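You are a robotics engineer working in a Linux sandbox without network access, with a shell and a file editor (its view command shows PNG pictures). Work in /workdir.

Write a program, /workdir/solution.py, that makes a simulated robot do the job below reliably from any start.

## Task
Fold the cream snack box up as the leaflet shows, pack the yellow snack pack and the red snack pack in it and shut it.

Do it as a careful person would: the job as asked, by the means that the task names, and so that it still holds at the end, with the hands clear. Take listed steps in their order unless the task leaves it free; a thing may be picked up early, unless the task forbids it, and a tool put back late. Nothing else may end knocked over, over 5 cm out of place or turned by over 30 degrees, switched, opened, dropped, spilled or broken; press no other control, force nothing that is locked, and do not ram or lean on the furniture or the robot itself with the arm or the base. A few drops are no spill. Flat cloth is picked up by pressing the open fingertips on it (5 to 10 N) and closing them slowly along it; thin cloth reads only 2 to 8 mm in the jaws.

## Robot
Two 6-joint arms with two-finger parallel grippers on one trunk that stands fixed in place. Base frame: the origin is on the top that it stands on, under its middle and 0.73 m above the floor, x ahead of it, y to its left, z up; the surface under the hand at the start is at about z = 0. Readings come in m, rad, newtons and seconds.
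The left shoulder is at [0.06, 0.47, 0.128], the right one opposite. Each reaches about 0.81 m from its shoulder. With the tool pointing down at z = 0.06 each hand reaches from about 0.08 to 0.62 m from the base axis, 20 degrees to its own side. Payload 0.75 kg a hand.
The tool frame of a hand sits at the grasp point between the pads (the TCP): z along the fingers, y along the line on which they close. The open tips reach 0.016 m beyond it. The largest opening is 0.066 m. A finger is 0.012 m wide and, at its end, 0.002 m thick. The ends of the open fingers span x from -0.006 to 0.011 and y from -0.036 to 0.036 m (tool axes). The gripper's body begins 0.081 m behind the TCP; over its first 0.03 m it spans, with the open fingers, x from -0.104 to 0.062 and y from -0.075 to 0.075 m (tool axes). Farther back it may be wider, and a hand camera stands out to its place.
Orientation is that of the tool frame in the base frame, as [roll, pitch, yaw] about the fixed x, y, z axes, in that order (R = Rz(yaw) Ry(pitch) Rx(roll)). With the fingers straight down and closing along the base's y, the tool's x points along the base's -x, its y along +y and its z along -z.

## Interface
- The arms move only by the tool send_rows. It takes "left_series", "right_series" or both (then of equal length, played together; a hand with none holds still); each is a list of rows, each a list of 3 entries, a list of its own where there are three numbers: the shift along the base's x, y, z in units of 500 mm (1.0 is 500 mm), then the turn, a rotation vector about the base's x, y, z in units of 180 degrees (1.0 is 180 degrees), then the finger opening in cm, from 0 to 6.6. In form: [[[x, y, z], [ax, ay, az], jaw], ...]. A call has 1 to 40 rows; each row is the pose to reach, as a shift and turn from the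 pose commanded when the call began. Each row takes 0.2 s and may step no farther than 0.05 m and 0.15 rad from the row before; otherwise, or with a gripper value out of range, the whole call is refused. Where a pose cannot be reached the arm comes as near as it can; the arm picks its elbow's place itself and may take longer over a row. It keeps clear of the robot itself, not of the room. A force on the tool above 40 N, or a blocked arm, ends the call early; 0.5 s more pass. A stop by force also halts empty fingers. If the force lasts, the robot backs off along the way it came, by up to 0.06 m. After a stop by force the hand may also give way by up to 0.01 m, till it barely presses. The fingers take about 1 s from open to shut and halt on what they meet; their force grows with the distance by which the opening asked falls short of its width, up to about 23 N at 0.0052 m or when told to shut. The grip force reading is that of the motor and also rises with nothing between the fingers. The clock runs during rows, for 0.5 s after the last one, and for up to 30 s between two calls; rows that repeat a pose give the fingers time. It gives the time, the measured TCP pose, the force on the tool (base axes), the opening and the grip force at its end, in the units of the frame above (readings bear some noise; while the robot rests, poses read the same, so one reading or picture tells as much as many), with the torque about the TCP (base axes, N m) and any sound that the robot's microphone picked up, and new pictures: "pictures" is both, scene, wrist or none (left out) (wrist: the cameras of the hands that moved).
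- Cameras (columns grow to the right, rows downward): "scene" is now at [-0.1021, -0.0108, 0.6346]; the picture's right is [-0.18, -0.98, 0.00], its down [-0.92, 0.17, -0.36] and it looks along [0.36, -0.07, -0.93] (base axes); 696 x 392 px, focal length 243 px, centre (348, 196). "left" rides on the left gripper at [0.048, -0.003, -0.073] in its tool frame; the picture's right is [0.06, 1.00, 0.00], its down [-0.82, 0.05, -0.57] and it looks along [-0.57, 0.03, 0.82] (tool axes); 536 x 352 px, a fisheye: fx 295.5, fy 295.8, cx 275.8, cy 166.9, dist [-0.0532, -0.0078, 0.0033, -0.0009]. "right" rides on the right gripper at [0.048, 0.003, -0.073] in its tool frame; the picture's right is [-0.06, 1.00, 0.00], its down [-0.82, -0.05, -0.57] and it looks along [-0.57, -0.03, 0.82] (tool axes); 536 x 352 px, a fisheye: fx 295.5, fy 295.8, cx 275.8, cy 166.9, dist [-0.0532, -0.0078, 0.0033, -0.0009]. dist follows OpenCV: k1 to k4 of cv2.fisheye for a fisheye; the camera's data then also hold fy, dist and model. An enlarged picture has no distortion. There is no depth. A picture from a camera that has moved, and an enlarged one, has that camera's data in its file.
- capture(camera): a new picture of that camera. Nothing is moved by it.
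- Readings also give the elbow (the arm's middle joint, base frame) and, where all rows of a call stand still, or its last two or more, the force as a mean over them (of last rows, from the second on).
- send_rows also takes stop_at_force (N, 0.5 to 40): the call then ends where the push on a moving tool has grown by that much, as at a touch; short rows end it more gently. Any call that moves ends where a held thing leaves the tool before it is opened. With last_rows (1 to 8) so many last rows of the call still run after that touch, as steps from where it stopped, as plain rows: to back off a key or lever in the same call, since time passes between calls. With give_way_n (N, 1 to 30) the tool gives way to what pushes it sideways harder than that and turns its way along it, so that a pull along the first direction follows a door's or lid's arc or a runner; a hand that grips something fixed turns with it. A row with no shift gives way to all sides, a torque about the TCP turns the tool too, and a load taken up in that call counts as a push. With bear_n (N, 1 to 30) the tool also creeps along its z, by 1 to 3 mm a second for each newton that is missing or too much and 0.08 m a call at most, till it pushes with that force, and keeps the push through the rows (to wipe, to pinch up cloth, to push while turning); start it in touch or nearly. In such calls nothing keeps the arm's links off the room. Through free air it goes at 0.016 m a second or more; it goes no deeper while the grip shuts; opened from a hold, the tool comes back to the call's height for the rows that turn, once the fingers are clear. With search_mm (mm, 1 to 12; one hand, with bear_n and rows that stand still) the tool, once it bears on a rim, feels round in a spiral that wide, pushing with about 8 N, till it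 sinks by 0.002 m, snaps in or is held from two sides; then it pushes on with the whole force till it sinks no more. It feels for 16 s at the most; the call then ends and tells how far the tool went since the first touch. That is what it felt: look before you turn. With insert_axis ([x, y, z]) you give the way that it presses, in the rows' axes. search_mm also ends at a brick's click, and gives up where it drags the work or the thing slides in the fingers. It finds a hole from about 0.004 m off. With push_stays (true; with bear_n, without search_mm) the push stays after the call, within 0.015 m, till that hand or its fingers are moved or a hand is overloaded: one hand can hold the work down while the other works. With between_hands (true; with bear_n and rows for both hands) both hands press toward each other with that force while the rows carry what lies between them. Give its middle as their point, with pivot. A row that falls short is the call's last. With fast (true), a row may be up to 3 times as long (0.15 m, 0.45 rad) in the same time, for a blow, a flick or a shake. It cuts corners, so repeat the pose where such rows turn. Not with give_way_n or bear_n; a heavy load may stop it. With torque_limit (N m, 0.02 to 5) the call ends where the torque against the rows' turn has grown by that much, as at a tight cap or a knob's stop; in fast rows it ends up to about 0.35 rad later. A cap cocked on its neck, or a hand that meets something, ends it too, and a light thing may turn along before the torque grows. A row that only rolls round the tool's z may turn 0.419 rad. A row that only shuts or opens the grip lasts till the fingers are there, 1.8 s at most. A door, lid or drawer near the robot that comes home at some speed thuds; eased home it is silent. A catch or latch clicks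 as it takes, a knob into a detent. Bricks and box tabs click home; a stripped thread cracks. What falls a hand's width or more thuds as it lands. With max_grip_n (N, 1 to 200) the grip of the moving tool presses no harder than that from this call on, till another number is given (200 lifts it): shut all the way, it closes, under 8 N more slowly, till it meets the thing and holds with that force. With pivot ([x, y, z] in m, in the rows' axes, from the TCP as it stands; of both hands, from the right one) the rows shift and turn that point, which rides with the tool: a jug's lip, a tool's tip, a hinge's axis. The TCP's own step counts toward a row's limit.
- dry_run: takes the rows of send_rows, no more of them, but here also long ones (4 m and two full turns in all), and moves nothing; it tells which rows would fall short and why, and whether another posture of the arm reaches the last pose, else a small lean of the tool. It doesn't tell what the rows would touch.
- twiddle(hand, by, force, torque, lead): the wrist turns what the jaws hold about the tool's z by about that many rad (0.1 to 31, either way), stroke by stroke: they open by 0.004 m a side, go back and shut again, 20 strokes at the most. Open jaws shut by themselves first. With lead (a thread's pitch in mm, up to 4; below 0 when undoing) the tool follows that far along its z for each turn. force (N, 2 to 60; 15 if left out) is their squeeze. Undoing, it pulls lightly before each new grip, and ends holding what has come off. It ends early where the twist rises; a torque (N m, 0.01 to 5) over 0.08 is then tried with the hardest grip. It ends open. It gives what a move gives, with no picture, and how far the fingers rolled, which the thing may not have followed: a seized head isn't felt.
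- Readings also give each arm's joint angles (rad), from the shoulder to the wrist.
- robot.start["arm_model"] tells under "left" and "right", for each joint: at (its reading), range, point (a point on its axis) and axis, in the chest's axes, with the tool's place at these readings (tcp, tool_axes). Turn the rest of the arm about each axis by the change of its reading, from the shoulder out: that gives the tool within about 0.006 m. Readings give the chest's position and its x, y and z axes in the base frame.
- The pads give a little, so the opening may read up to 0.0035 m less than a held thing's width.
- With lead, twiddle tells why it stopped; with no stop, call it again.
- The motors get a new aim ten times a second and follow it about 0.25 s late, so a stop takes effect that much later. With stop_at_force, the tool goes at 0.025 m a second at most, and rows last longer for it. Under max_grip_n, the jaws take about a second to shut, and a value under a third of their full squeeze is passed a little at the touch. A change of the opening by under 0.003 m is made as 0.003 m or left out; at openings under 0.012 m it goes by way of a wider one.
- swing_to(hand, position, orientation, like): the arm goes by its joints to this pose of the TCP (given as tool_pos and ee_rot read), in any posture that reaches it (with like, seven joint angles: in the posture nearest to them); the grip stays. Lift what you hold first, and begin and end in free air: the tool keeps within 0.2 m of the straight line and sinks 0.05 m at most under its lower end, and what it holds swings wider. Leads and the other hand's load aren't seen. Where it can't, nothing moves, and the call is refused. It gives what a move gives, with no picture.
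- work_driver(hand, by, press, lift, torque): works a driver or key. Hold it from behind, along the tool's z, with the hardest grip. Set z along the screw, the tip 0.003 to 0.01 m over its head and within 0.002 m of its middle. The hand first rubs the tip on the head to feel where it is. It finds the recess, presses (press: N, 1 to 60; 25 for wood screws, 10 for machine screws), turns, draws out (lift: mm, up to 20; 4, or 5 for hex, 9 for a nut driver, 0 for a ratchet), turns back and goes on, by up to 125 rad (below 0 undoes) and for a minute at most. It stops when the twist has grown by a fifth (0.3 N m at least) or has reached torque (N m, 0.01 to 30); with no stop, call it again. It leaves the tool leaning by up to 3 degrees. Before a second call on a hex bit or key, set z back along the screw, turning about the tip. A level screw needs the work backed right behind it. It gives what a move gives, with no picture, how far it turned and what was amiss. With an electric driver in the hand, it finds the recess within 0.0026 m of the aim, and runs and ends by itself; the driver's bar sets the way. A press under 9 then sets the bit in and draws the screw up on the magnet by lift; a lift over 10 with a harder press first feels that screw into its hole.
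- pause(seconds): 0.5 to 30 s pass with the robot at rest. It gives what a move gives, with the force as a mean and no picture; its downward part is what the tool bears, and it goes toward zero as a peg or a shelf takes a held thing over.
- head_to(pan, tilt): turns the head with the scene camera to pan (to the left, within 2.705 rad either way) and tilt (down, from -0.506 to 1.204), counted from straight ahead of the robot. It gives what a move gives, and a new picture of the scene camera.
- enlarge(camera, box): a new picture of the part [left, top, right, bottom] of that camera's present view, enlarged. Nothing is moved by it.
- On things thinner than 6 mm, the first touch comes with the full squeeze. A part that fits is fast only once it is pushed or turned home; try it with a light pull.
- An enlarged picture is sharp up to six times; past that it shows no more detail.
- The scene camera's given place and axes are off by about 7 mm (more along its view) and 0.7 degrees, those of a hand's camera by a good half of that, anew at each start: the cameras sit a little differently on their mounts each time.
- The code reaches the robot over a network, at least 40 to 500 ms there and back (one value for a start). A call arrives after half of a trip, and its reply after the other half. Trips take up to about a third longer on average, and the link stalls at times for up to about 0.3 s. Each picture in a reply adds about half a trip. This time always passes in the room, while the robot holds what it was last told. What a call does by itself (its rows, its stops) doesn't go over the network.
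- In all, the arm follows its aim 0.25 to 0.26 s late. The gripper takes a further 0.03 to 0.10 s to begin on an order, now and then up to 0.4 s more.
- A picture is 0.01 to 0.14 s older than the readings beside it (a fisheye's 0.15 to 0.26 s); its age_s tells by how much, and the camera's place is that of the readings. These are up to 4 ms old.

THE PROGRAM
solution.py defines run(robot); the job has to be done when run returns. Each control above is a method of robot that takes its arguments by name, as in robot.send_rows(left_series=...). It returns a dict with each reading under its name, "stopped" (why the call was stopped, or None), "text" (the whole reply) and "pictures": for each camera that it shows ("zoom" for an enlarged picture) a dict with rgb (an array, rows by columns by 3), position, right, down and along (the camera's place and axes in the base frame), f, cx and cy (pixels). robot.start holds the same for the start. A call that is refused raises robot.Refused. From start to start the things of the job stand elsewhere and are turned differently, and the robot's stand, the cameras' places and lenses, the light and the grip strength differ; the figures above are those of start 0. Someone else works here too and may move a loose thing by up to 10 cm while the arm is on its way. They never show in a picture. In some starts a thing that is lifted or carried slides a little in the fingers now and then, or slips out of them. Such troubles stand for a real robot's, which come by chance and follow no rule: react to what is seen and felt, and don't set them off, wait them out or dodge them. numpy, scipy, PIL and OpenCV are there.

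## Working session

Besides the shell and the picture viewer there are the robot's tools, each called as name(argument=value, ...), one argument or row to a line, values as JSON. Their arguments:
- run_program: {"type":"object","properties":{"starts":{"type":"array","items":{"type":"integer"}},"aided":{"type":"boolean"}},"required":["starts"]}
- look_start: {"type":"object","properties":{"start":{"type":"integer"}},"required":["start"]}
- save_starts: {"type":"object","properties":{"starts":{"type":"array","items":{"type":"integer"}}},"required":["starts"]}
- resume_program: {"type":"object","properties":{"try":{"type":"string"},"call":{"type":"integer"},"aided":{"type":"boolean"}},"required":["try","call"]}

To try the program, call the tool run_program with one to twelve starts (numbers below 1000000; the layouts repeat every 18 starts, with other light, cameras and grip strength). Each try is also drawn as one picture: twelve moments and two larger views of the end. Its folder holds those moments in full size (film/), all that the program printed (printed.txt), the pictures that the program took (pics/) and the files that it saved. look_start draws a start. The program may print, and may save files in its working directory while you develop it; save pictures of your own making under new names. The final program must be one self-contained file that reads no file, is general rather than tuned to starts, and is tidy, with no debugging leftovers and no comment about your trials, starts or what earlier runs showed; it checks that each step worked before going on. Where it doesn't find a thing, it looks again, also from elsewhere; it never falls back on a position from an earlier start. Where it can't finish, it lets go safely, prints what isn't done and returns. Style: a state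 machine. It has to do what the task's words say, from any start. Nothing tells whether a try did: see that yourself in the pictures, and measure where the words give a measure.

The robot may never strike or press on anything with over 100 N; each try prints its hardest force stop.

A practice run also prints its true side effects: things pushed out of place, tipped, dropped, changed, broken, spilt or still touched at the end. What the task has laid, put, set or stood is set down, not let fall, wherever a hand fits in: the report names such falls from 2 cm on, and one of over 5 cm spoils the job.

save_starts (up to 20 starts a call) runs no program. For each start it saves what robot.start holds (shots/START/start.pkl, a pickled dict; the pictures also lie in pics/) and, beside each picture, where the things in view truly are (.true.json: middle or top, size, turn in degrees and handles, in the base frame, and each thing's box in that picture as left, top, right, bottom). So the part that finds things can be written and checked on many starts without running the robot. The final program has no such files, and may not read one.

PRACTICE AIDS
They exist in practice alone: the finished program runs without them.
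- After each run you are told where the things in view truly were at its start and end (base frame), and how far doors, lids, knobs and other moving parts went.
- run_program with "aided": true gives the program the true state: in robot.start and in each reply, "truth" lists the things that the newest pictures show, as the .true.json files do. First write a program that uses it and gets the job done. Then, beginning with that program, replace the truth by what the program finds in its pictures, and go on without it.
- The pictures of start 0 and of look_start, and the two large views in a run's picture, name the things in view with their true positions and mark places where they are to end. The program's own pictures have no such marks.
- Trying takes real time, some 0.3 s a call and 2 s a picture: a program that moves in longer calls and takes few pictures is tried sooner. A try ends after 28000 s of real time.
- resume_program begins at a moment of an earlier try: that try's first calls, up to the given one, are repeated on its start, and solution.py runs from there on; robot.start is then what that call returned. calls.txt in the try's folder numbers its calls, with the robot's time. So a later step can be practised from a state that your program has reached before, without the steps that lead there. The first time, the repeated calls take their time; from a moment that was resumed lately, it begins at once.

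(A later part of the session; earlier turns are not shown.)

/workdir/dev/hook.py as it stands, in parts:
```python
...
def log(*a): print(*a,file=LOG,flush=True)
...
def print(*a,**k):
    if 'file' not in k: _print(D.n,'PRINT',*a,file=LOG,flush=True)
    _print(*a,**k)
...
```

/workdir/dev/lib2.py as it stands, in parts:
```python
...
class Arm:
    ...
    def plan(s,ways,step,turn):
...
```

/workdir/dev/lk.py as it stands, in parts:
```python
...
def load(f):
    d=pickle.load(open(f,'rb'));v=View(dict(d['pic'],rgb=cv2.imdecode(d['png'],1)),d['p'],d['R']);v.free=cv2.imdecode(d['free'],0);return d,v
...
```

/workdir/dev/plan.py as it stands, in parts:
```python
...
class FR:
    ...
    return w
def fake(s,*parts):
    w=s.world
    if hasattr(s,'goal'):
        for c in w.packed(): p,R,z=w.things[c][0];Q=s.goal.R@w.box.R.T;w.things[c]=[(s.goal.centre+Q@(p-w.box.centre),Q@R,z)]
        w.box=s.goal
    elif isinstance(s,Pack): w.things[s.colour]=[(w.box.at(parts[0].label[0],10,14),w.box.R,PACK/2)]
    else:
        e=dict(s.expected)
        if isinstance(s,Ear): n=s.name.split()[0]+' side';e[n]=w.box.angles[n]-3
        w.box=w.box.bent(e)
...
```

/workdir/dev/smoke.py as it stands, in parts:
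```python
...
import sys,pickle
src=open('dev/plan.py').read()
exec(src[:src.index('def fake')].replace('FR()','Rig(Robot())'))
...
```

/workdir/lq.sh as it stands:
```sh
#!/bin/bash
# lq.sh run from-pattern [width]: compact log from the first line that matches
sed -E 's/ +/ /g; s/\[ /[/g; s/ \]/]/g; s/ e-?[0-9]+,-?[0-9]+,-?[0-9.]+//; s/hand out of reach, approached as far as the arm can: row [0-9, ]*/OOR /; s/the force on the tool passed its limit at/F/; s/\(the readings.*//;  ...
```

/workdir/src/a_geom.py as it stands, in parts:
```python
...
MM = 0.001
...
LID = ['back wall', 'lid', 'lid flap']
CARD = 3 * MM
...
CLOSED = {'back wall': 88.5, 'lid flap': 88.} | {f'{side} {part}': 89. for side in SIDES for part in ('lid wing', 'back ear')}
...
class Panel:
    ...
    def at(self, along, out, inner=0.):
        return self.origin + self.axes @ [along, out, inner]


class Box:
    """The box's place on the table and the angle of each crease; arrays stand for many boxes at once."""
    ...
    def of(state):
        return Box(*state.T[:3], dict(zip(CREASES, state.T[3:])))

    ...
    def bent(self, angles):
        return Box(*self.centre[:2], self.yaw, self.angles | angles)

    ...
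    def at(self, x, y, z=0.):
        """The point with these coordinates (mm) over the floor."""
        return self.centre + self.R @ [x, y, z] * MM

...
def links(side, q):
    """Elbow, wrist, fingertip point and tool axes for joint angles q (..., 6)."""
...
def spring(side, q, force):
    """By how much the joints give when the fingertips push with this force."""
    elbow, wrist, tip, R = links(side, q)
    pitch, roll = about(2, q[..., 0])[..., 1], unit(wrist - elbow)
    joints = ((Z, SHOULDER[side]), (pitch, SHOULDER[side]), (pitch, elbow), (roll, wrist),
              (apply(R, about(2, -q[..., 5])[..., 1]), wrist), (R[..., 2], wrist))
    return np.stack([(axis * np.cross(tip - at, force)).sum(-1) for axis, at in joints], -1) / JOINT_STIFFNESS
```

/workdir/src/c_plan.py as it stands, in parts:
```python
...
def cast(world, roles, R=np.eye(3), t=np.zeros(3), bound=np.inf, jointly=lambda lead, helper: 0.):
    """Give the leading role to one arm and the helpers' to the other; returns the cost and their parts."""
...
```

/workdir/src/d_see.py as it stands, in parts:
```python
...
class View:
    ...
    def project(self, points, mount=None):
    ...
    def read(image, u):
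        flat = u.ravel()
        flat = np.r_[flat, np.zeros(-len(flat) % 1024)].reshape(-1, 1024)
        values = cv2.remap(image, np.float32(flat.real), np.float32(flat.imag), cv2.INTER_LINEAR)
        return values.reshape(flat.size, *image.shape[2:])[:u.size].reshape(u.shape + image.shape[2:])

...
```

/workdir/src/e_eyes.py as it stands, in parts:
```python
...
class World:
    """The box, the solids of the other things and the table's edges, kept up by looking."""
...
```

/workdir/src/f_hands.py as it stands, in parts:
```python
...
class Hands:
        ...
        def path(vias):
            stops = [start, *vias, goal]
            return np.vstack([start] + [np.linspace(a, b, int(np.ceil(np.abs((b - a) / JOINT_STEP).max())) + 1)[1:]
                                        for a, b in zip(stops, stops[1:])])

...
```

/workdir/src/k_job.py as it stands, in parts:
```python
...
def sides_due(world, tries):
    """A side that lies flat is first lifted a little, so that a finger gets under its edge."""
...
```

View /workdir/pics/a.png

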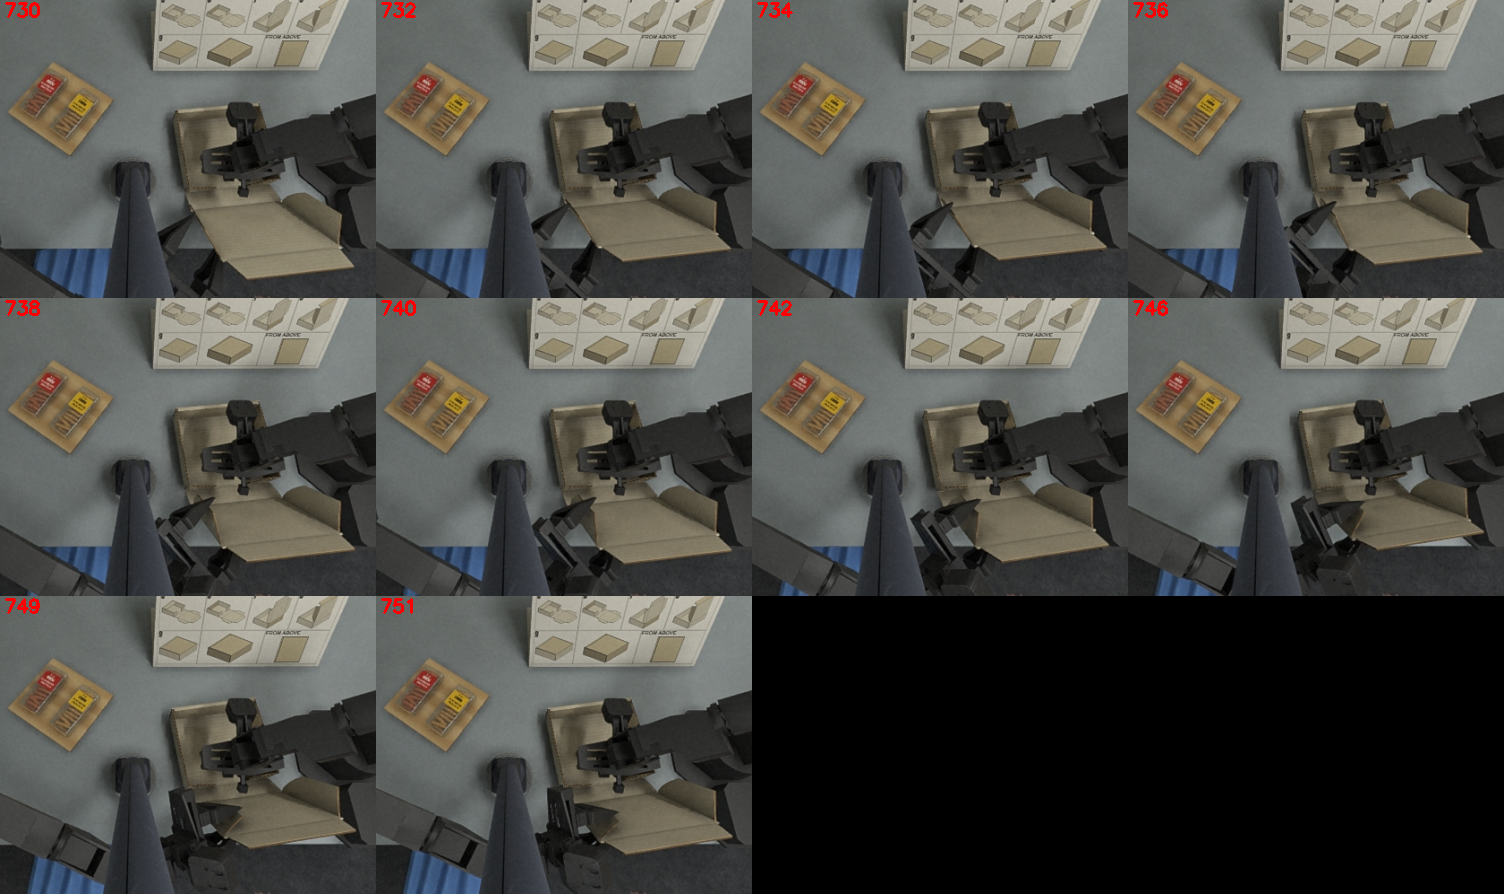

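```bash
cd /workdir; for s in 1 4; do echo "== $s"; ./lq.sh 082_start$s 'Raise' 110 | grep -v "^[0-9]* \(hooked\|raise\|tipped\|crimp\|seen\|over\)\|left the tool\|PRINT While pack" | sed -E 's/ [lr]\[[-0-9 ]*\]//g; s/ @[-0-9,]*//' | tr '\n' ';' | sed 's/ ;/;/g' | cut -c1-3800; echo; done
```

```text
== 1
98 Raise left side a little 0.1;117 look LS10 0.98;117 Raise LS 0.2;148 look LS90 LF-22 LB-22 0.96;148 Carry for Raise right side a little to 219,-84,168 41.5;159 look 0.97;159 Raise right side a little 0.2;180 look RS5 0.97;180 Raise right side a little 0.2;199 look RS15 0.96;199 Raise RS 0.1;221 look RS93 RF-35 RB-35 0.97;221 Ear RB 0.1;237 look RS82 RB87 0.94;237 Ear LB 0.3;252 look LS80(83) LB87(84) 0.91;252 Ear LF 0.2;267 look LS74(77) LF85 0.91;267 Ear RF 0.2;281 look RS80 RF97 LB86(83) 0.89;281 Ear LB 0.2;296 look LS73 LB96 0.88;296 Raise right side again 0.1;313 look RS92 0.92;313 Raise left side again 0.1;332 look LS90 0.92;332 Carry for Tip F to 205,-64,134 2.5;347 look 0.89;347 Tip F 0.2;367 look LS89 F14(16) 0.90;367 Raise F 0.1;386 look LS87 F50 0.91;386 Roll F 0.2;TEXT 405 heard: click, click;412 look LS90 LF90 RF90 F90 T81 I98 0.87;412 Tip B 0.1;433 look B12 0.89;433 Raise B 0.0;455 look B44 L23 0.91;455 Twist LW 0.2;469 look LW65(67) 0.90;469 Carry for Twist RW to 159,-84,-116 9.9;485 look 0.86;485 Twist RW 0.1;501 look RW67 0.82;501 Crimp RW 0.1;539 look RW93 0.85;539 Carry for Crimp LW to 169,15,-67 12.0;552 look 0.87;552 Crimp LW 0.1;592 look RS90 L5 LW81 0.82 x4;592 Carry for Crimp LW to 159,35,-63 2.5;608 look B42 0.82;608 Crimp LW 0.2;646 look L7(4) LW103 0.82;646 Twist P 0.4;662 look B28 P67 RW91? 0.86;662 Carry for Raise B to 194,25,-49 7.7;674 look 0.86;674 Raise B 0.8;693 look LB89(92) B37(39) L28 P27(68) RW93? 0.80;697 Pack yellow 0.0;723 look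 B39? P27(68) 0.84;727 Carry for Pack red to 229,35,47 2.7;746 look B37(29) L28(37) P27(21) RW92(84) 0.73;750 Twist P 2.4;766 look B25(22) P73 RW82 0.91;777 look B23? L30? 0.88;788 look 0.89;799 look 0.88;810 look 0.89;821 look 0.88;832 look 0.90;843 look 0.91;854 look 0.90;865 look 0.90;876 look 0.88;887 look 0.90;898 look 0.89;907 PRINT Stopped, as it went wrong too often. Not done: packing the snack packs; shutting the lid; seeing tha;END pack LS90 RS90 LF90 RF90 LB89 RB87 F90 T80 I100 B25 L27 P73 LW103 RW82;took 3302s, 907 calls, clock 2318 {'send_rows': 1349, 'swing_to': 7, 'head_to': 71, 'enlarge': 121, 'capture':;

== 4
102 Drag for Raise left side a little to 120,-189,-169 19.7;114 look 0.95;114 Raise left side a little 0.1;133 look LS10 0.92;133 Raise LS 0.2;158 look LS89 LF-20 LB-20 0.95;158 Carry for Raise right side a little to 120,-199,-173 28.9;171 look 0.96;171 Raise right side a little 0.2;192 look RS11(14) 0.97;192 Raise RS 0.3;219 look RS90 RF-22 RB-22 0.96;219 Ear LB 0.2;234 look LS77 LB87 0.95;234 Carry for Ear RB to 70,-174,-172 4.4;247 look 0.94;247 Ear RB 0.1;263 look RS81(89) RB85(82) 0.88;263 Ear RB 0.1;281 look RS79(89) RB89(84) 0.86;281 Ear LF 0.1;300 look LS73 RS79(89) LF93 RB89(85) 0.81;300 Carry for Ear RF to 145,-199,-156 6.9;314 look RS79(89) 0.92;314 Ear RF 1.3;332 look RS80(88) LF85 RF83(85) RB89(85) 0.81;332 Raise left side again 0.1;351 look LS90 RS80(89) RB89(84) I0(-6) 0.79;351 Carry for Tip F to 80,-159,114 18.4;366 look 0.90;366 Tip F 0.0;387 look RF82(86) 0.92;387 Tip F 0.1;407 look F13 0.92;407 Raise F 0.1;428 look LF93 F50 0.93;428 Roll F 0.2;TEXT 444 heard: click, click;451 look RS90 LF90 RF90 F90 T80 I99 0.86;451 Carry for Tip B to 155,-139,115 15.3;466 look 0.83;466 Tip B 0.2;486 look B12 0.89;486 Raise B 0.5;509 look B43 L23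 0.84;509 Carry for Twist LW to 159,-64,145 12.0;522 look 0.81;522 Twist LW 0.0;538 look L24? LW64 0.80;538 Carry for Twist RW to 184,-39,176 4.4;555 look L22(24) 0.84;555 Twist RW 0.0;572 look RW64 0.82;572 Carry for Crimp RW to 155,-164,-113 2.0;587 look B42 0.91;587 Crimp RW 0.2;626 look L3(8) RW75 0.85 x4;626 Carry for Crimp LW to 279,160,-58 14.8;643 look B45(37) L3(7) tilt3 0.82 leaflet moved;643 Carry for Crimp LW to 269,175,-28 3.0;655 look B38(34) 0.84;655 Crimp LW 1.1;691 look LB87(92) B37(28) L-2(0) P1(-4) LW84 tilt6 0.71 x4 board moved;691 Carry for Raise B to 194,100,-37 6.2;706 look LB87(91) P1(-4) 0.85;706 Raise B 0.2;727 look RS89 B44(36) L16(24) P15 RW74 0.89;727 Carry for Crimp LW to 155,85,-52 2.8;742 look B44(36) L16(23) 0.84;742 Crimp LW 0.2;780 look B44(37) L16(24) LW103 0.84;780 Carry for Crimp RW to 145,-99,-113 12.0;796 look B44(37) L16(22) 0.87 leaflet moved;796 Carry for Crimp RW to 80,-189,-103 11.1;810 look B42(38) L16(21) 0.84;810 Crimp RW 0.4;848 look B44(39) L15(20) RW102 0.82;848 Carry for Twist P to 95,-174,-44 10.4;862 look B44(40) 0.85;862 Twist P 0.3;880 look B30 L17? P67 0.84 leaflet moved;884 Carry for Pack yellow to 234,65,1 12.0;901 look L14 0.85;905 Pack yellow 0.2;922 look 0.87;926 Pack red 0.2;945 look 0.85;949 Shut L 0.1;961 lowered l [1.8 28.6 113.7] e [1.8 0.7 -0.4] F [1.3 -2.8 -1.8] w0 B90 L40 P67;965 look RS91 LB90(88) T92(80) I88(99) B90 L37 0.64;969 astride r [-9.9 -83.8 119.7] e [-1.3 1.1 2.8] F [-0.7 -2.3 -2.3] w43 B87 L63 P80;971 look LB88? T92(80) I88(99) B87(90) L63 P80(68) 0.10;!! 972 stopped in row 10 (left hand): F 43 N;984 look T80? I99? B49? L34(32) P67(71) 0.83 x4;984 Shut L 0.9;996 lowered l [0.9 26.8 113.3] e [0.9 0. 0.4] F [1.3 -2.6 -0.7] w0 B83 L52 P67;1000 look LB89 T94(80) I85(99) B82(90) L55(48) P67(71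) 0.21;1006 astride r [0.9 -65. 116.8] e [0.9 0.2 1.6] F [-1.9 -3.3 -1.4] w43 B84 L67 P84;1008 look T94(80) I86(99) B84(90) L67(62) P84(75) 0.30;1011 tuck r [0.6 -67.8 96.3] e [0.6 -0.2 -1.9] F [-1.9 -1.7 -2.2] w43 B86 L74 P87;1015 tuck r [1.1 -60.3 90.5] e [1.1 0. 0.4] F [-2.3 -0.8 -0.4] w43 B86 L75 P107;1021 tuck r [0.4 -64.7 63.1] e [0.4 0.3 -0.2] F [2.2 4.8 -0.1] w44 B87 L85 P109;1023 tuck r [0.6 -82.1 65.8] e [0.6 -1.3 -0.3] F [0.2 2.1 -1.4] w64 B87 L85 P92;1025 tuck r [1.3 -81.2 61.9] e [1.3 1. 11.2] F [1.2 3.1 -18.9] w64 B87 L87 P92;1032 look T94(80) I86(99) B87 L87(93) P91(68) LW102(109) 0.78;1037 look T80? I99? P88? LW89? RW89? 0.71 x6;1037 PressShut L 0.0;1045 look T94(80) I86(99) L94 P86(88) LW102(89) RW102(89) 0.78;1048 look T80? I99? P88? LW89? RW89? 0.78;1048 PRINT The box is folded, packed and shut.;END done
```

```bash
cd /workdir; for s in 16 23; do echo "== $s"; ./lq.sh 082_start$s 'Raise' 110 | grep -v "^[0-9]* \(hooked\|raise\|tipped\|crimp\|seen\|over\|tuck\)\|left the tool\|PRINT While pack\|made out" | sed -E 's/ [lr]\[[-0-9 ]*\]//g; s/ @[-0-9,]*//' | tr '\n' ';' | sed 's/ ;/;/g' | cut -c1-3000; echo; done
```

```text
== 16
113 Raise left side a little 0.1;132 look LS2 0.99;132 Raise left side a little 0.2;153 look LS10 0.98;153 Raise LS 0.2;185 look LS90 LF-24 LB-24 0.94;185 Carry for Raise right side a little to 145,-199,158 10.6;197 look 0.94;197 Raise right side a little 0.1;220 look RS5 0.97;220 Raise RS 0.2;247 look RS89 RF-20 RB-20 0.96;247 Ear LB 0.1;262 look LS82(85) LB86 0.94;262 Ear RB 0.2;281 look RS79 RB87 0.94;281 Carry for Ear RF to 70,-164,105 1.7;295 look 0.87;295 Ear LF 0.2;310 look LS76(79) LF89 0.84;310 Ear RF 0.3;325 look RS75(77) RF90 0.85;325 Raise right side again 0.1;346 look RS89 LW-6? 0.89;346 Raise left side again 0.2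;367 look LS90 LW0(-7) 0.91;367 Tip F 0.1;388 look F12(14) LW0(-7) 0.94;388 Raise F 0.2;411 look F50 LW0(-7) 0.93;411 Carry for Roll F to 169,-89,134 1.1;425 look L-1(3) LW0(-7) 0.90;425 Roll F 0.4;TEXT 441 heard: click, click;448 look F90 T80 I100 0.86;448 Tip B 0.2;469 look B9 0.88;469 Carry for Raise B to 180,-139,109 3.4;481 look 0.91;481 Raise B 0.9;502 look B43 L22 0.85;502 Carry for Twist LW to 169,-74,154 12.0;515 look 0.86;515 Twist LW 0.3;531 look B41 LW66 0.88;531 Twist RW 0.4;549 look RW65? 0.84;549 Carry for Crimp RW to 70,-189,93 2.0;563 look 0.85;563 Crimp RW 0.1;!! 593 stopped in row 12 (right hand): F 48 N;607 look B48(40) L19 RW159(92) 0.85 x4;607 Carry for Crimp LW to 159,-199,69 13.7;622 look B43(39) L16(19) RW92 0.84;622 Crimp LW 0.6;665 look RB85 B40 L-3(3) LW74(76) 0.74 x4;665 Carry for Crimp LW to 155,-199,72 9.3;677 look L1 LW76? 0.78;677 Crimp LW 1.3;721 look RB86 B31? L-2 LW103 0.86 x4;721 Carry for Raise B to 155,-114,116 6.4;736 look 0.86;736 Raise B 0.2;757 look B44 L22? 0.83;757 Twist P 0.1;773 look B30 L24? P67 0.84;777 Pack yellow 0.1;798 look B28? 0.88;802 Pack red 0.1;817 look B30 L21(24) 0.88;821 Pack red 0.7;834 look 0.88;838 Carry for Pack red to 159,-84,147 1.3;853 look 0.89;857 Pack red 0.1;880 look B28? L23? 0.86;884 Carry for Shut L to 134,-84,140 5.1;898 look B30(28) L20(23) 0.90;898 Shut L 0.9;911 lowered r [-0. 27.4 113.5] e [-0. -0. -0.1] F [1.5 -2.4 -0.9] w0 B90 L40 P67;915 look LB90(85) RB90(87) T81 I98 B90 L46(48) 0.19;920 astride l [-0.6 -66.5 117.6] e [-0.6 0.3 1.] F [2.1 -1.9 -0.8] w44 B90 L61 P75;922 look LB90(85) L61 P75(69) 0.19;953 look LB89(85) B87(50) L86(45) P91(70) 0.07 x8;958 look LB85? RB87? B50? L45? P70? 0.07 x8;963 look 0.07 x8;968 look 0.07 x8;973 look 0.08 x8;978 look 0.07 x8;983 look 0.07 x8;988 look 0.07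 x8;993 look 0.07 x8;998 look 0.07 x8;1003 look 0.07 x8;1008 look 0.07 x8;1013 look LB88? RB89? B91? L90? P68? LW48? RW102? 0.62 x8;1019 look 0.60 x8;1024 look 0.60 x8;1029 look 0.57 x8;1034 look 0.57 x8;1039 look 0.57 x8;1044 look 0.58 x8;1044 PRINT Stopped, as it went wrong too often. Not done: seeing that the lid stays shut;END check LS90 RS89 LF90 RF90 LB89 RB89 F90 T82 I98 B87 L86 P91 LW102 RW92;took 4028s, 1044 calls, clock 2579 {'send_rows': 1466, 'swing_to': 6, 'head_to': 4, 'enlarge': 356, 'capture':;

== 23
102 Raise right side a little 0.2;122 look RS8 0.99;122 Raise RS 0.2;146 look RS88 RF-15 RB-15 0.97;146 Carry for Raise left side a little to 194,175,0 19.3;160 look 0.87;160 Raise left side a little 0.1;179 look LS12 0.93;179 Raise LS 0.2;205 look LS89 LF-23 LB-23 0.94;205 Ear RB 0.1;220 look RS76 RB85 0.90;220 Ear LB 0.2;235 look LS80 LB88 0.91;235 Ear RF 0.3;254 look RS72(74) RF91 0.85;254 Ear RB 0.1;269 look RB95(93) 0.89;269 Carry for Ear LF to 155,140,-106 1.6;283 look RS71(75) 0.89;283 Ear LF 0.1;296 look LS78 LF90 0.90;296 Raise right side again 0.1;315 look RS88 0.92;315 Raise left side again 0.1;334 look LS90 0.92;334 Tip F 0.0;354 look F12(10) 0.91;354 Raise F 0.4;373 look F50 0.87;373 Roll F 0.4;TEXT 389 heard: click, click;396 look F90 T80 I99 0.80;396 Tip B 0.2;419 look RS90 B14 0.91;419 Carry for Raise B to 205,50,5 7.3;432 look 0.87;432 Raise B 0.3;451 look B43 L22 0.92;451 Twist LW 0.1;466 look LW65 0.87;466 Twist RW 0.7;481 look RW65(63) 0.84;481 Carry for Crimp RW to 180,85,-91 1.6;495 look 0.90;495 Crimp RW 0.1;!! 525 stopped in row 19 (left hand): F 42 N;538 look B49(41) L20 RW85(92) 0.89 x4;538 Carry for Crimp LW to 180,60,-60 87.0;551 look B44 L16 RW89? 0.93;551 Crimp LW 0.1;589 look B40(36) L2(9) LW76 RW85 0.90;589 Crimp LW 0.4;627 look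 L5(10) LW103 0.88;627 Carry for Crimp RW to 184,75,-100 12.0;641 look 0.87;641 Crimp RW 0.1;679 look B38(29) L-5(9) RW77 0.89;679 Raise B 0.3;698 look RS89 B44 L17? P13(9) RW82? 0.88;698 Crimp RW 0.0;736 look P9? RW103 0.86;736 Carry for Twist P to 180,115,-136 12.0;749 look P12(10) 0.88;749 Twist P 0.4;763 look B32 P67 0.88;767 Pack yellow 0.2;787 look RB93? 0.90;791 Carry for Pack red to 169,85,-146 2.6;803 look 0.88;807 Pack red 0.1;830 look 0.87;836 Shut L 0.1;849 lowered r [0.5 27.2 111.4] e [0.5 0.4 -1.6] F [-3.8 -3. 0.4] w0 B90 L43 P66;853 look RS91 LB90(87) T94(80) I85(99) B90 L46 P66(61) 0.75;858 astride l [-9.5 -78.3 119.] e [-0.2 -0.2 1.5] F [-1. -1.8 -1.8] w44 B90 L60 P66;860 look T94(80) I85(99) L60 0.81;884 look RB90 T94(80) I85(99) B88 L92 P87 LW103(89) RW103(89) 0.84;887 look T80? I99? L94? LW103(89) RW89? 0.72;887 PRINT The box is folded, packed and shut.;END done LS90 RS91 LF90 RF90 LB90 RB90 F90 T94 I85 B88 L92 P87 LW103 RW103;took 2584s, 887 calls, clock 2090 {'send_rows': 1566, 'swing_to': 11, 'head_to': 6, 'enlarge': 56, 'capture':;
```

```bash
cd /workdir; export OMP_NUM_THREADS=1; python dev/lk.py 3 runs/082_start16/look0915.pkl runs/082_start16/look0953.pkl runs/082_start16/look1044.pkl runs/082_start4/look0971.pkl runs/082_start31/look1047.pkl runs/082_start1/look0777.pkl; python -c "
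import cv2;im=cv2.imread('pics/a.png');print(im.shape);k=1600/im.shape[1];cv2.imwrite('pics/a.png',cv2.resize(im,None,fx=k,fy=k,interpolation=cv2.INTER_AREA))"
```

```text
0915 (392, 696, 3) 3.0s 0953 (392, 696, 3) 52.2s 1044 (392, 696, 3) 19.3s 0971 (392, 696, 3) 3.2s 1047 (392, 696, 3) 53.5s 0777 (392, 696, 3) 3.2s (784, 2088, 3)
```

View /workdir/pics/a.png

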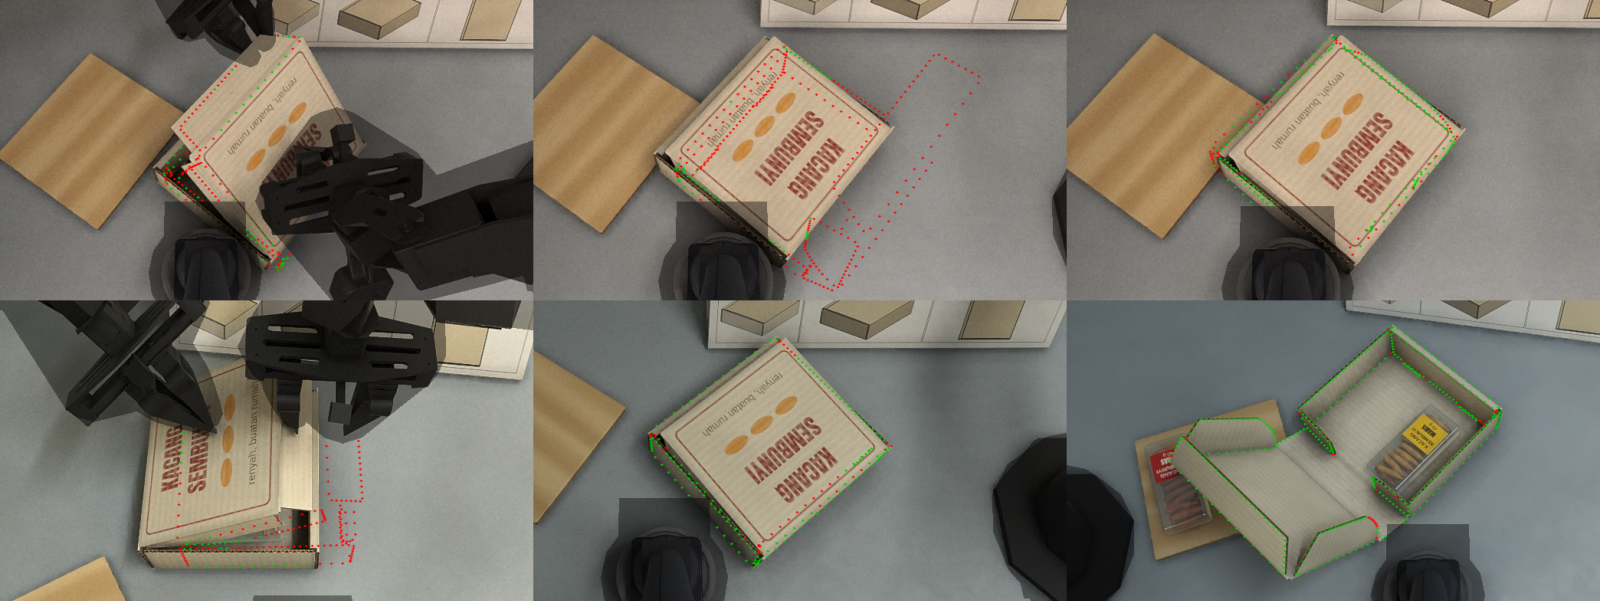

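```bash
cd /workdir; export OMP_NUM_THREADS=1; cat > /tmp/pr.py <<'EOF'
import sys;sys.path.insert(0,'dev')
from lk import *
ims=[]
for f,ang in (('082_start23/look0887',(87.6,92.3)),('082_start4/look1048',(88,94)),('082_start16/look1044',(87,86.2)),('082_start31/look1080',(87,86.5))):
    d,v=load('runs/'+f+'.pkl');b=Box.of(d['est']);T=d['T']['cream snack box']
    if '31' in f or '16' in f:
        e={'31':(6,-1),'16':(5,0)}[f[9:11]];b=Box(T['centre'][0]+e[0]*MM,T['centre'][1]+e[1]*MM,np.radians(T['yaw']),b.angles)
    b=b.bent(dict(zip(LID,ang))|CLOSED);lid=b['lid'];s=.5*MM
    xs,ys=np.arange(-.1,.1,s),np.arange(-.015,.18,s)
    P=lid.origin+xs[None,:,None]*lid.along+ys[:,None,None]*lid.out-lid.inner*CARD/2
    im=v.read(v.rgb,v.project(P))[...,::-1].copy()
    for x in(-.0895,.0895): cv2.line(im,(int((x+.1)/s),0),(int((x+.1)/s),399),(0,255,0),1)
    for y in(0,.1632): cv2.line(im,(0,int((y+.015)/s)),(399,int((y+.015)/s)),(0,255,0),1)
    ims.append(im)
    if '23' in f: cv2.imwrite('/tmp/lid.png',im)
cv2.imwrite('pics/a.png',np.hstack(ims))
for run in '082_start16','082_start4':
  o=[]
  for f in sorted(glob.glob(f'runs/{run}/look*.pkl'))[::2]:
    d,v=load(f);box=Box.of(d['est']);light=np.log(cv2.GaussianBlur(v.rgb,(0,0),1)+np.float32(8));w=light[...,0]-light[...,2]
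    u=v.project(np.array([box.at(x,y,3) for x in range(-80,81,16) for y in range(-72,73,16)]));o.append('%.0f'%(100*np.quantile(v.read(w,u),.35)))
  print(' '.join(o))
EOF
python /tmp/pr.py
```

```text
26 26 26 27 27 27 27 27 28 28 28 29 28 28 28 28 28 29 29 31 27 28 28 28 28 28 28 28 28 28
23 16 16 20 19 19 20 21 21 21 21 22 22 21 22 23 22 22 21 21 21 23 28 23 26 24 24
```

View /workdir/pics/a.png

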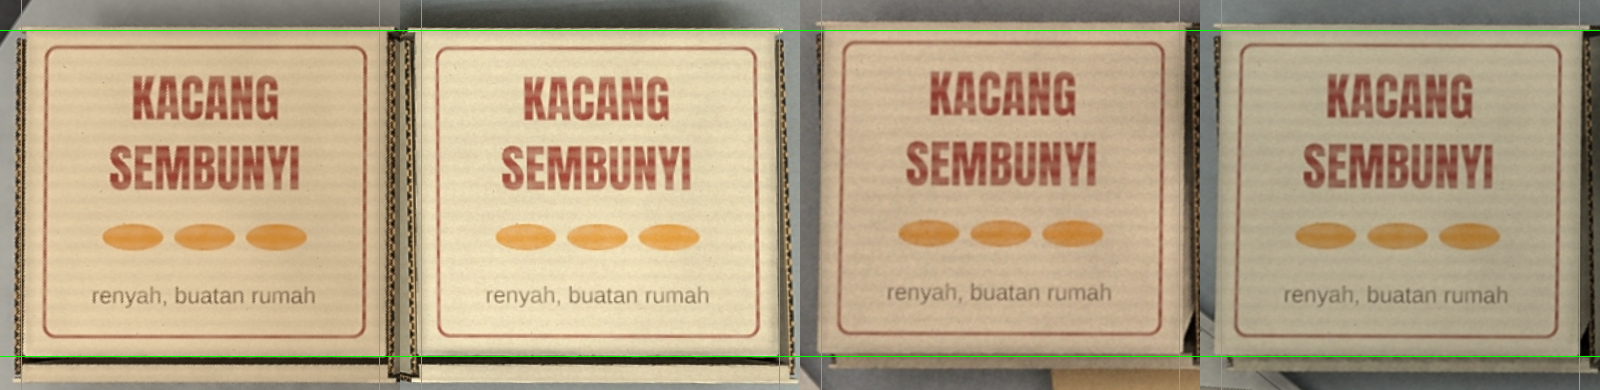

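```bash
cd /workdir; ./lq.sh 082_start16 '^777 Pack' 130 | head -22; grep -n "capture" runs/082_start16/calls.txt | awk '$1+0>802 && $1+0<835' | tr '\n' ' '; python - <<'EOF'
import glob,cv2,numpy as np,os
fs=sorted([f for f in glob.glob('runs/082_start16/pics/*.png') if 'left' in f or 'right' in f],key=lambda f:int(os.path.basename(f).split('_')[0]))[-4:]
print(fs);ims=[cv2.imread(f) for f in fs];cv2.imwrite('pics/a.png',np.vstack([np.hstack(ims[:2]),np.hstack(ims[2:])]))
EOF
```

```text
777 Pack yellow 0.1 l[-1 3]
782 seen [-1.5 -1.2 0.] 0.4 l [259.4 -126.2 65.7] e [-0.1 -0.5 0.7] F [1.7 0.1 0.5] w66 
791 over l [35.4 10.9 85.] e [-0.6 -1.1 0.] F [-4.7 0.9 0.2] w53 
798 look B28? @154,-116,117 0.88 
802 Pack red 0.1 r[2 -3]
810 PRINT While packing the snack packs: the red snack pack is not where it was
817 look B30 L21(24) @154,-116,117 0.88 
821 Pack red 0.7 r[2 -3]
827 PRINT While packing the snack packs: the red snack pack is not where it was
834 look @154,-116,117 0.88 
838 Carry for Pack red to 159,-84,147 1.3 r[0 0]
853 look @159,-84,146 0.89 
857 Pack red 0.1 l[0 3]
865 seen [-0.8 -0.6 0.] 0.0 l [55.9 -205.6 64.9] e [0.2 -0.2 -0.1] F [1.8 -1. 0.8] w66 
873 over l [-35.8 12.5 85.1] e [0.2 0.5 0.1] F [4.7 -2.6 0.4] w53 
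880 look B28? L23? @159,-84,146 0.86 
884 Carry for Shut L to 134,-84,140 5.1 l[0 0]
898 look B30(28) L20(23) @134,-85,140 0.90 
898 Shut L 0.9 r[-3 0] l[0 7] l[-3 0]
911 lowered r [-0. 27.4 113.5] e [-0. -0. -0.1] F [1.5 -2.4 -0.9] w0 B90 L40 P67
915 look LB90(85) RB90(87) T81 I98 B90 L46(48) @140,-77,140 0.19 
920 astride l [-0.6 -66.5 117.6] e [-0.6 0.3 1.] F [2.1 -1.9 -0.8] w44 B90 L61 P75
808:808 1897.1 s capture 810:810 1899.2 s capture 816:816 1909.9 s capture 818:818 1911.3 s capture 820:820 1912.0 s capture 825:825 1920.6 s capture 827:827 1922.6 s capture 833:833 1933.2 s capture ['runs/082_start16/pics/812_left.png', 'runs/082_start16/pics/840_right.png', 'runs/082_start16/pics/857_right.png', 'runs/082_start16/pics/895_left.png']
```

View /workdir/pics/a.png

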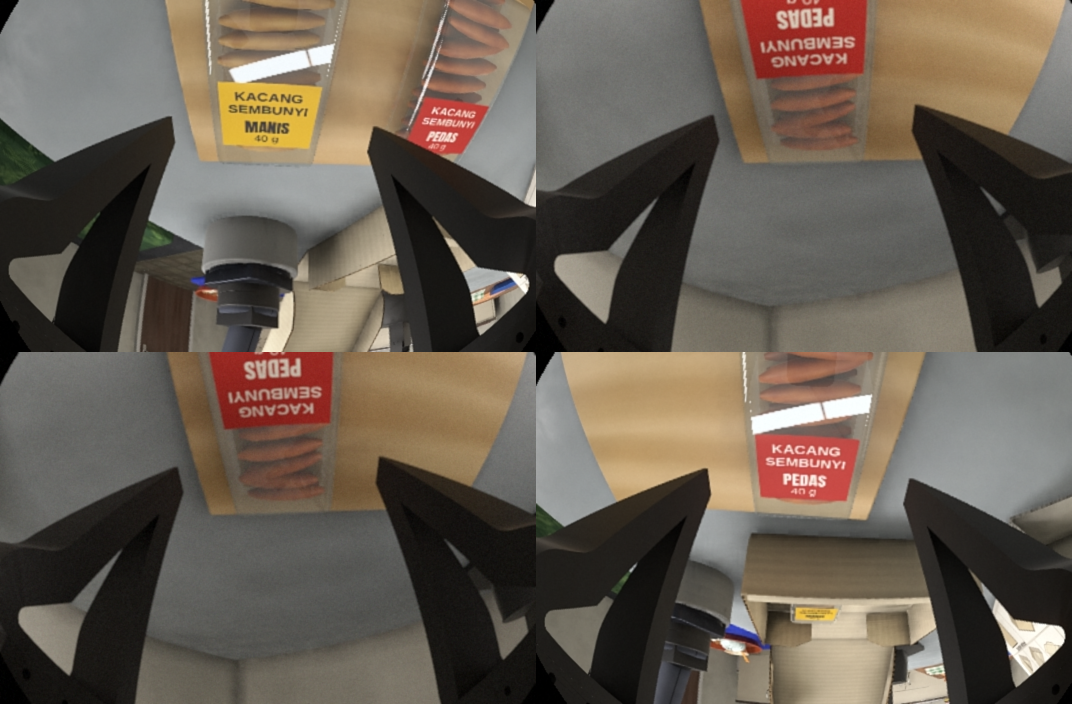

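```bash
cd /workdir; export OMP_NUM_THREADS=1; cat > /tmp/gv.py <<'EOF'
import sys,re
s=open('dev/plan.py').read();exec(s[:s.index('def fake')])
def load(f):
    s=pickle.load(open(f,'rb'));w=World(FR());w.box=Box.of(s['box']);w.things,w.spots,w.edges=s['things'],s['spots'],s['edges']
    for a,v in zip(w.rig.arms,s['arms']): vars(a).update(v)
    return w,collections.Counter({(globals()[k[0]],k[1]):v for k,v in s['tries'].items()})
for run in '31','1','4','16','23':
    L=open(f'runs/082_start{run}/log.txt').read().split('\n');o=[]
    for i,l in enumerate(L):
        m=re.match(r'(\d+) Raise (left side a little|right side a little|LS|RS) \S+ (\w)',l)
        if not m: continue
        w,t=load(f'runs/082_start{run}/snap{int(m[1]):04d}.pkl');name={'LS':'left side','RS':'right side'}.get(m[2],m[2]);st=sides_due(w,t)[name];c,parts=st.cast();p=parts[0]
        if p.arm.side[0]!=m[3]: o.append('?');continue
        r=st.roles[0];q=p.q;f=r.forces[:-1,0];dq=[spring(p.arm.side,q,F) for F in f];d=[np.linalg.norm(links(p.arm.side,q+x)[2]-links(p.arm.side,q)[2]) for x in dq]
        res=next(x for x in L[i+1:] if 'look' in x or 'blocked' in x or 'passed' in x)
        o.append('%s%s %.0fmm %.2f>%s'%(m[2][0],m[3],max(d)*1e3,np.abs(dq).max(),'BLK' if '!!' in res else res.split()[2][:6]))
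    print(run,'; '.join(o))
EOF
python /tmp/gv.py
```

```text
31 ll 122mm 0.17>BLK; ll 91mm 0.14>BLK; ll 97mm 0.14>BLK; ll 98mm 0.15>BLK; ll 103mm 0.15>BLK; ll 97mm 0.15>BLK; lr 40mm 0.06>LS4; lr 35mm 0.06>BLK; Ll 62mm 0.07>LS94; rr 27mm 0.06>RS9; Rr 22mm 0.03>RS89
1 lr 31mm 0.07>LS10; Lr 23mm 0.03>LS90; rr 43mm 0.09>RS5; rr 45mm 0.09>RS15; Rr 27mm 0.04>RS93
4 lr 32mm 0.06>LS10; Lr 26mm 0.03>LS89; rr 28mm 0.06>RS11(1; Rr 22mm 0.03>RS90
16 lr 37mm 0.06>LS2; lr 31mm 0.05>LS10; ?; rr 38mm 0.06>RS5; Rr 21mm 0.03>RS89
23 rl 36mm 0.04>RS8; Rl 27mm 0.03>RS88; ll 26mm 0.07>LS12; Ll 13mm 0.03>LS89
```

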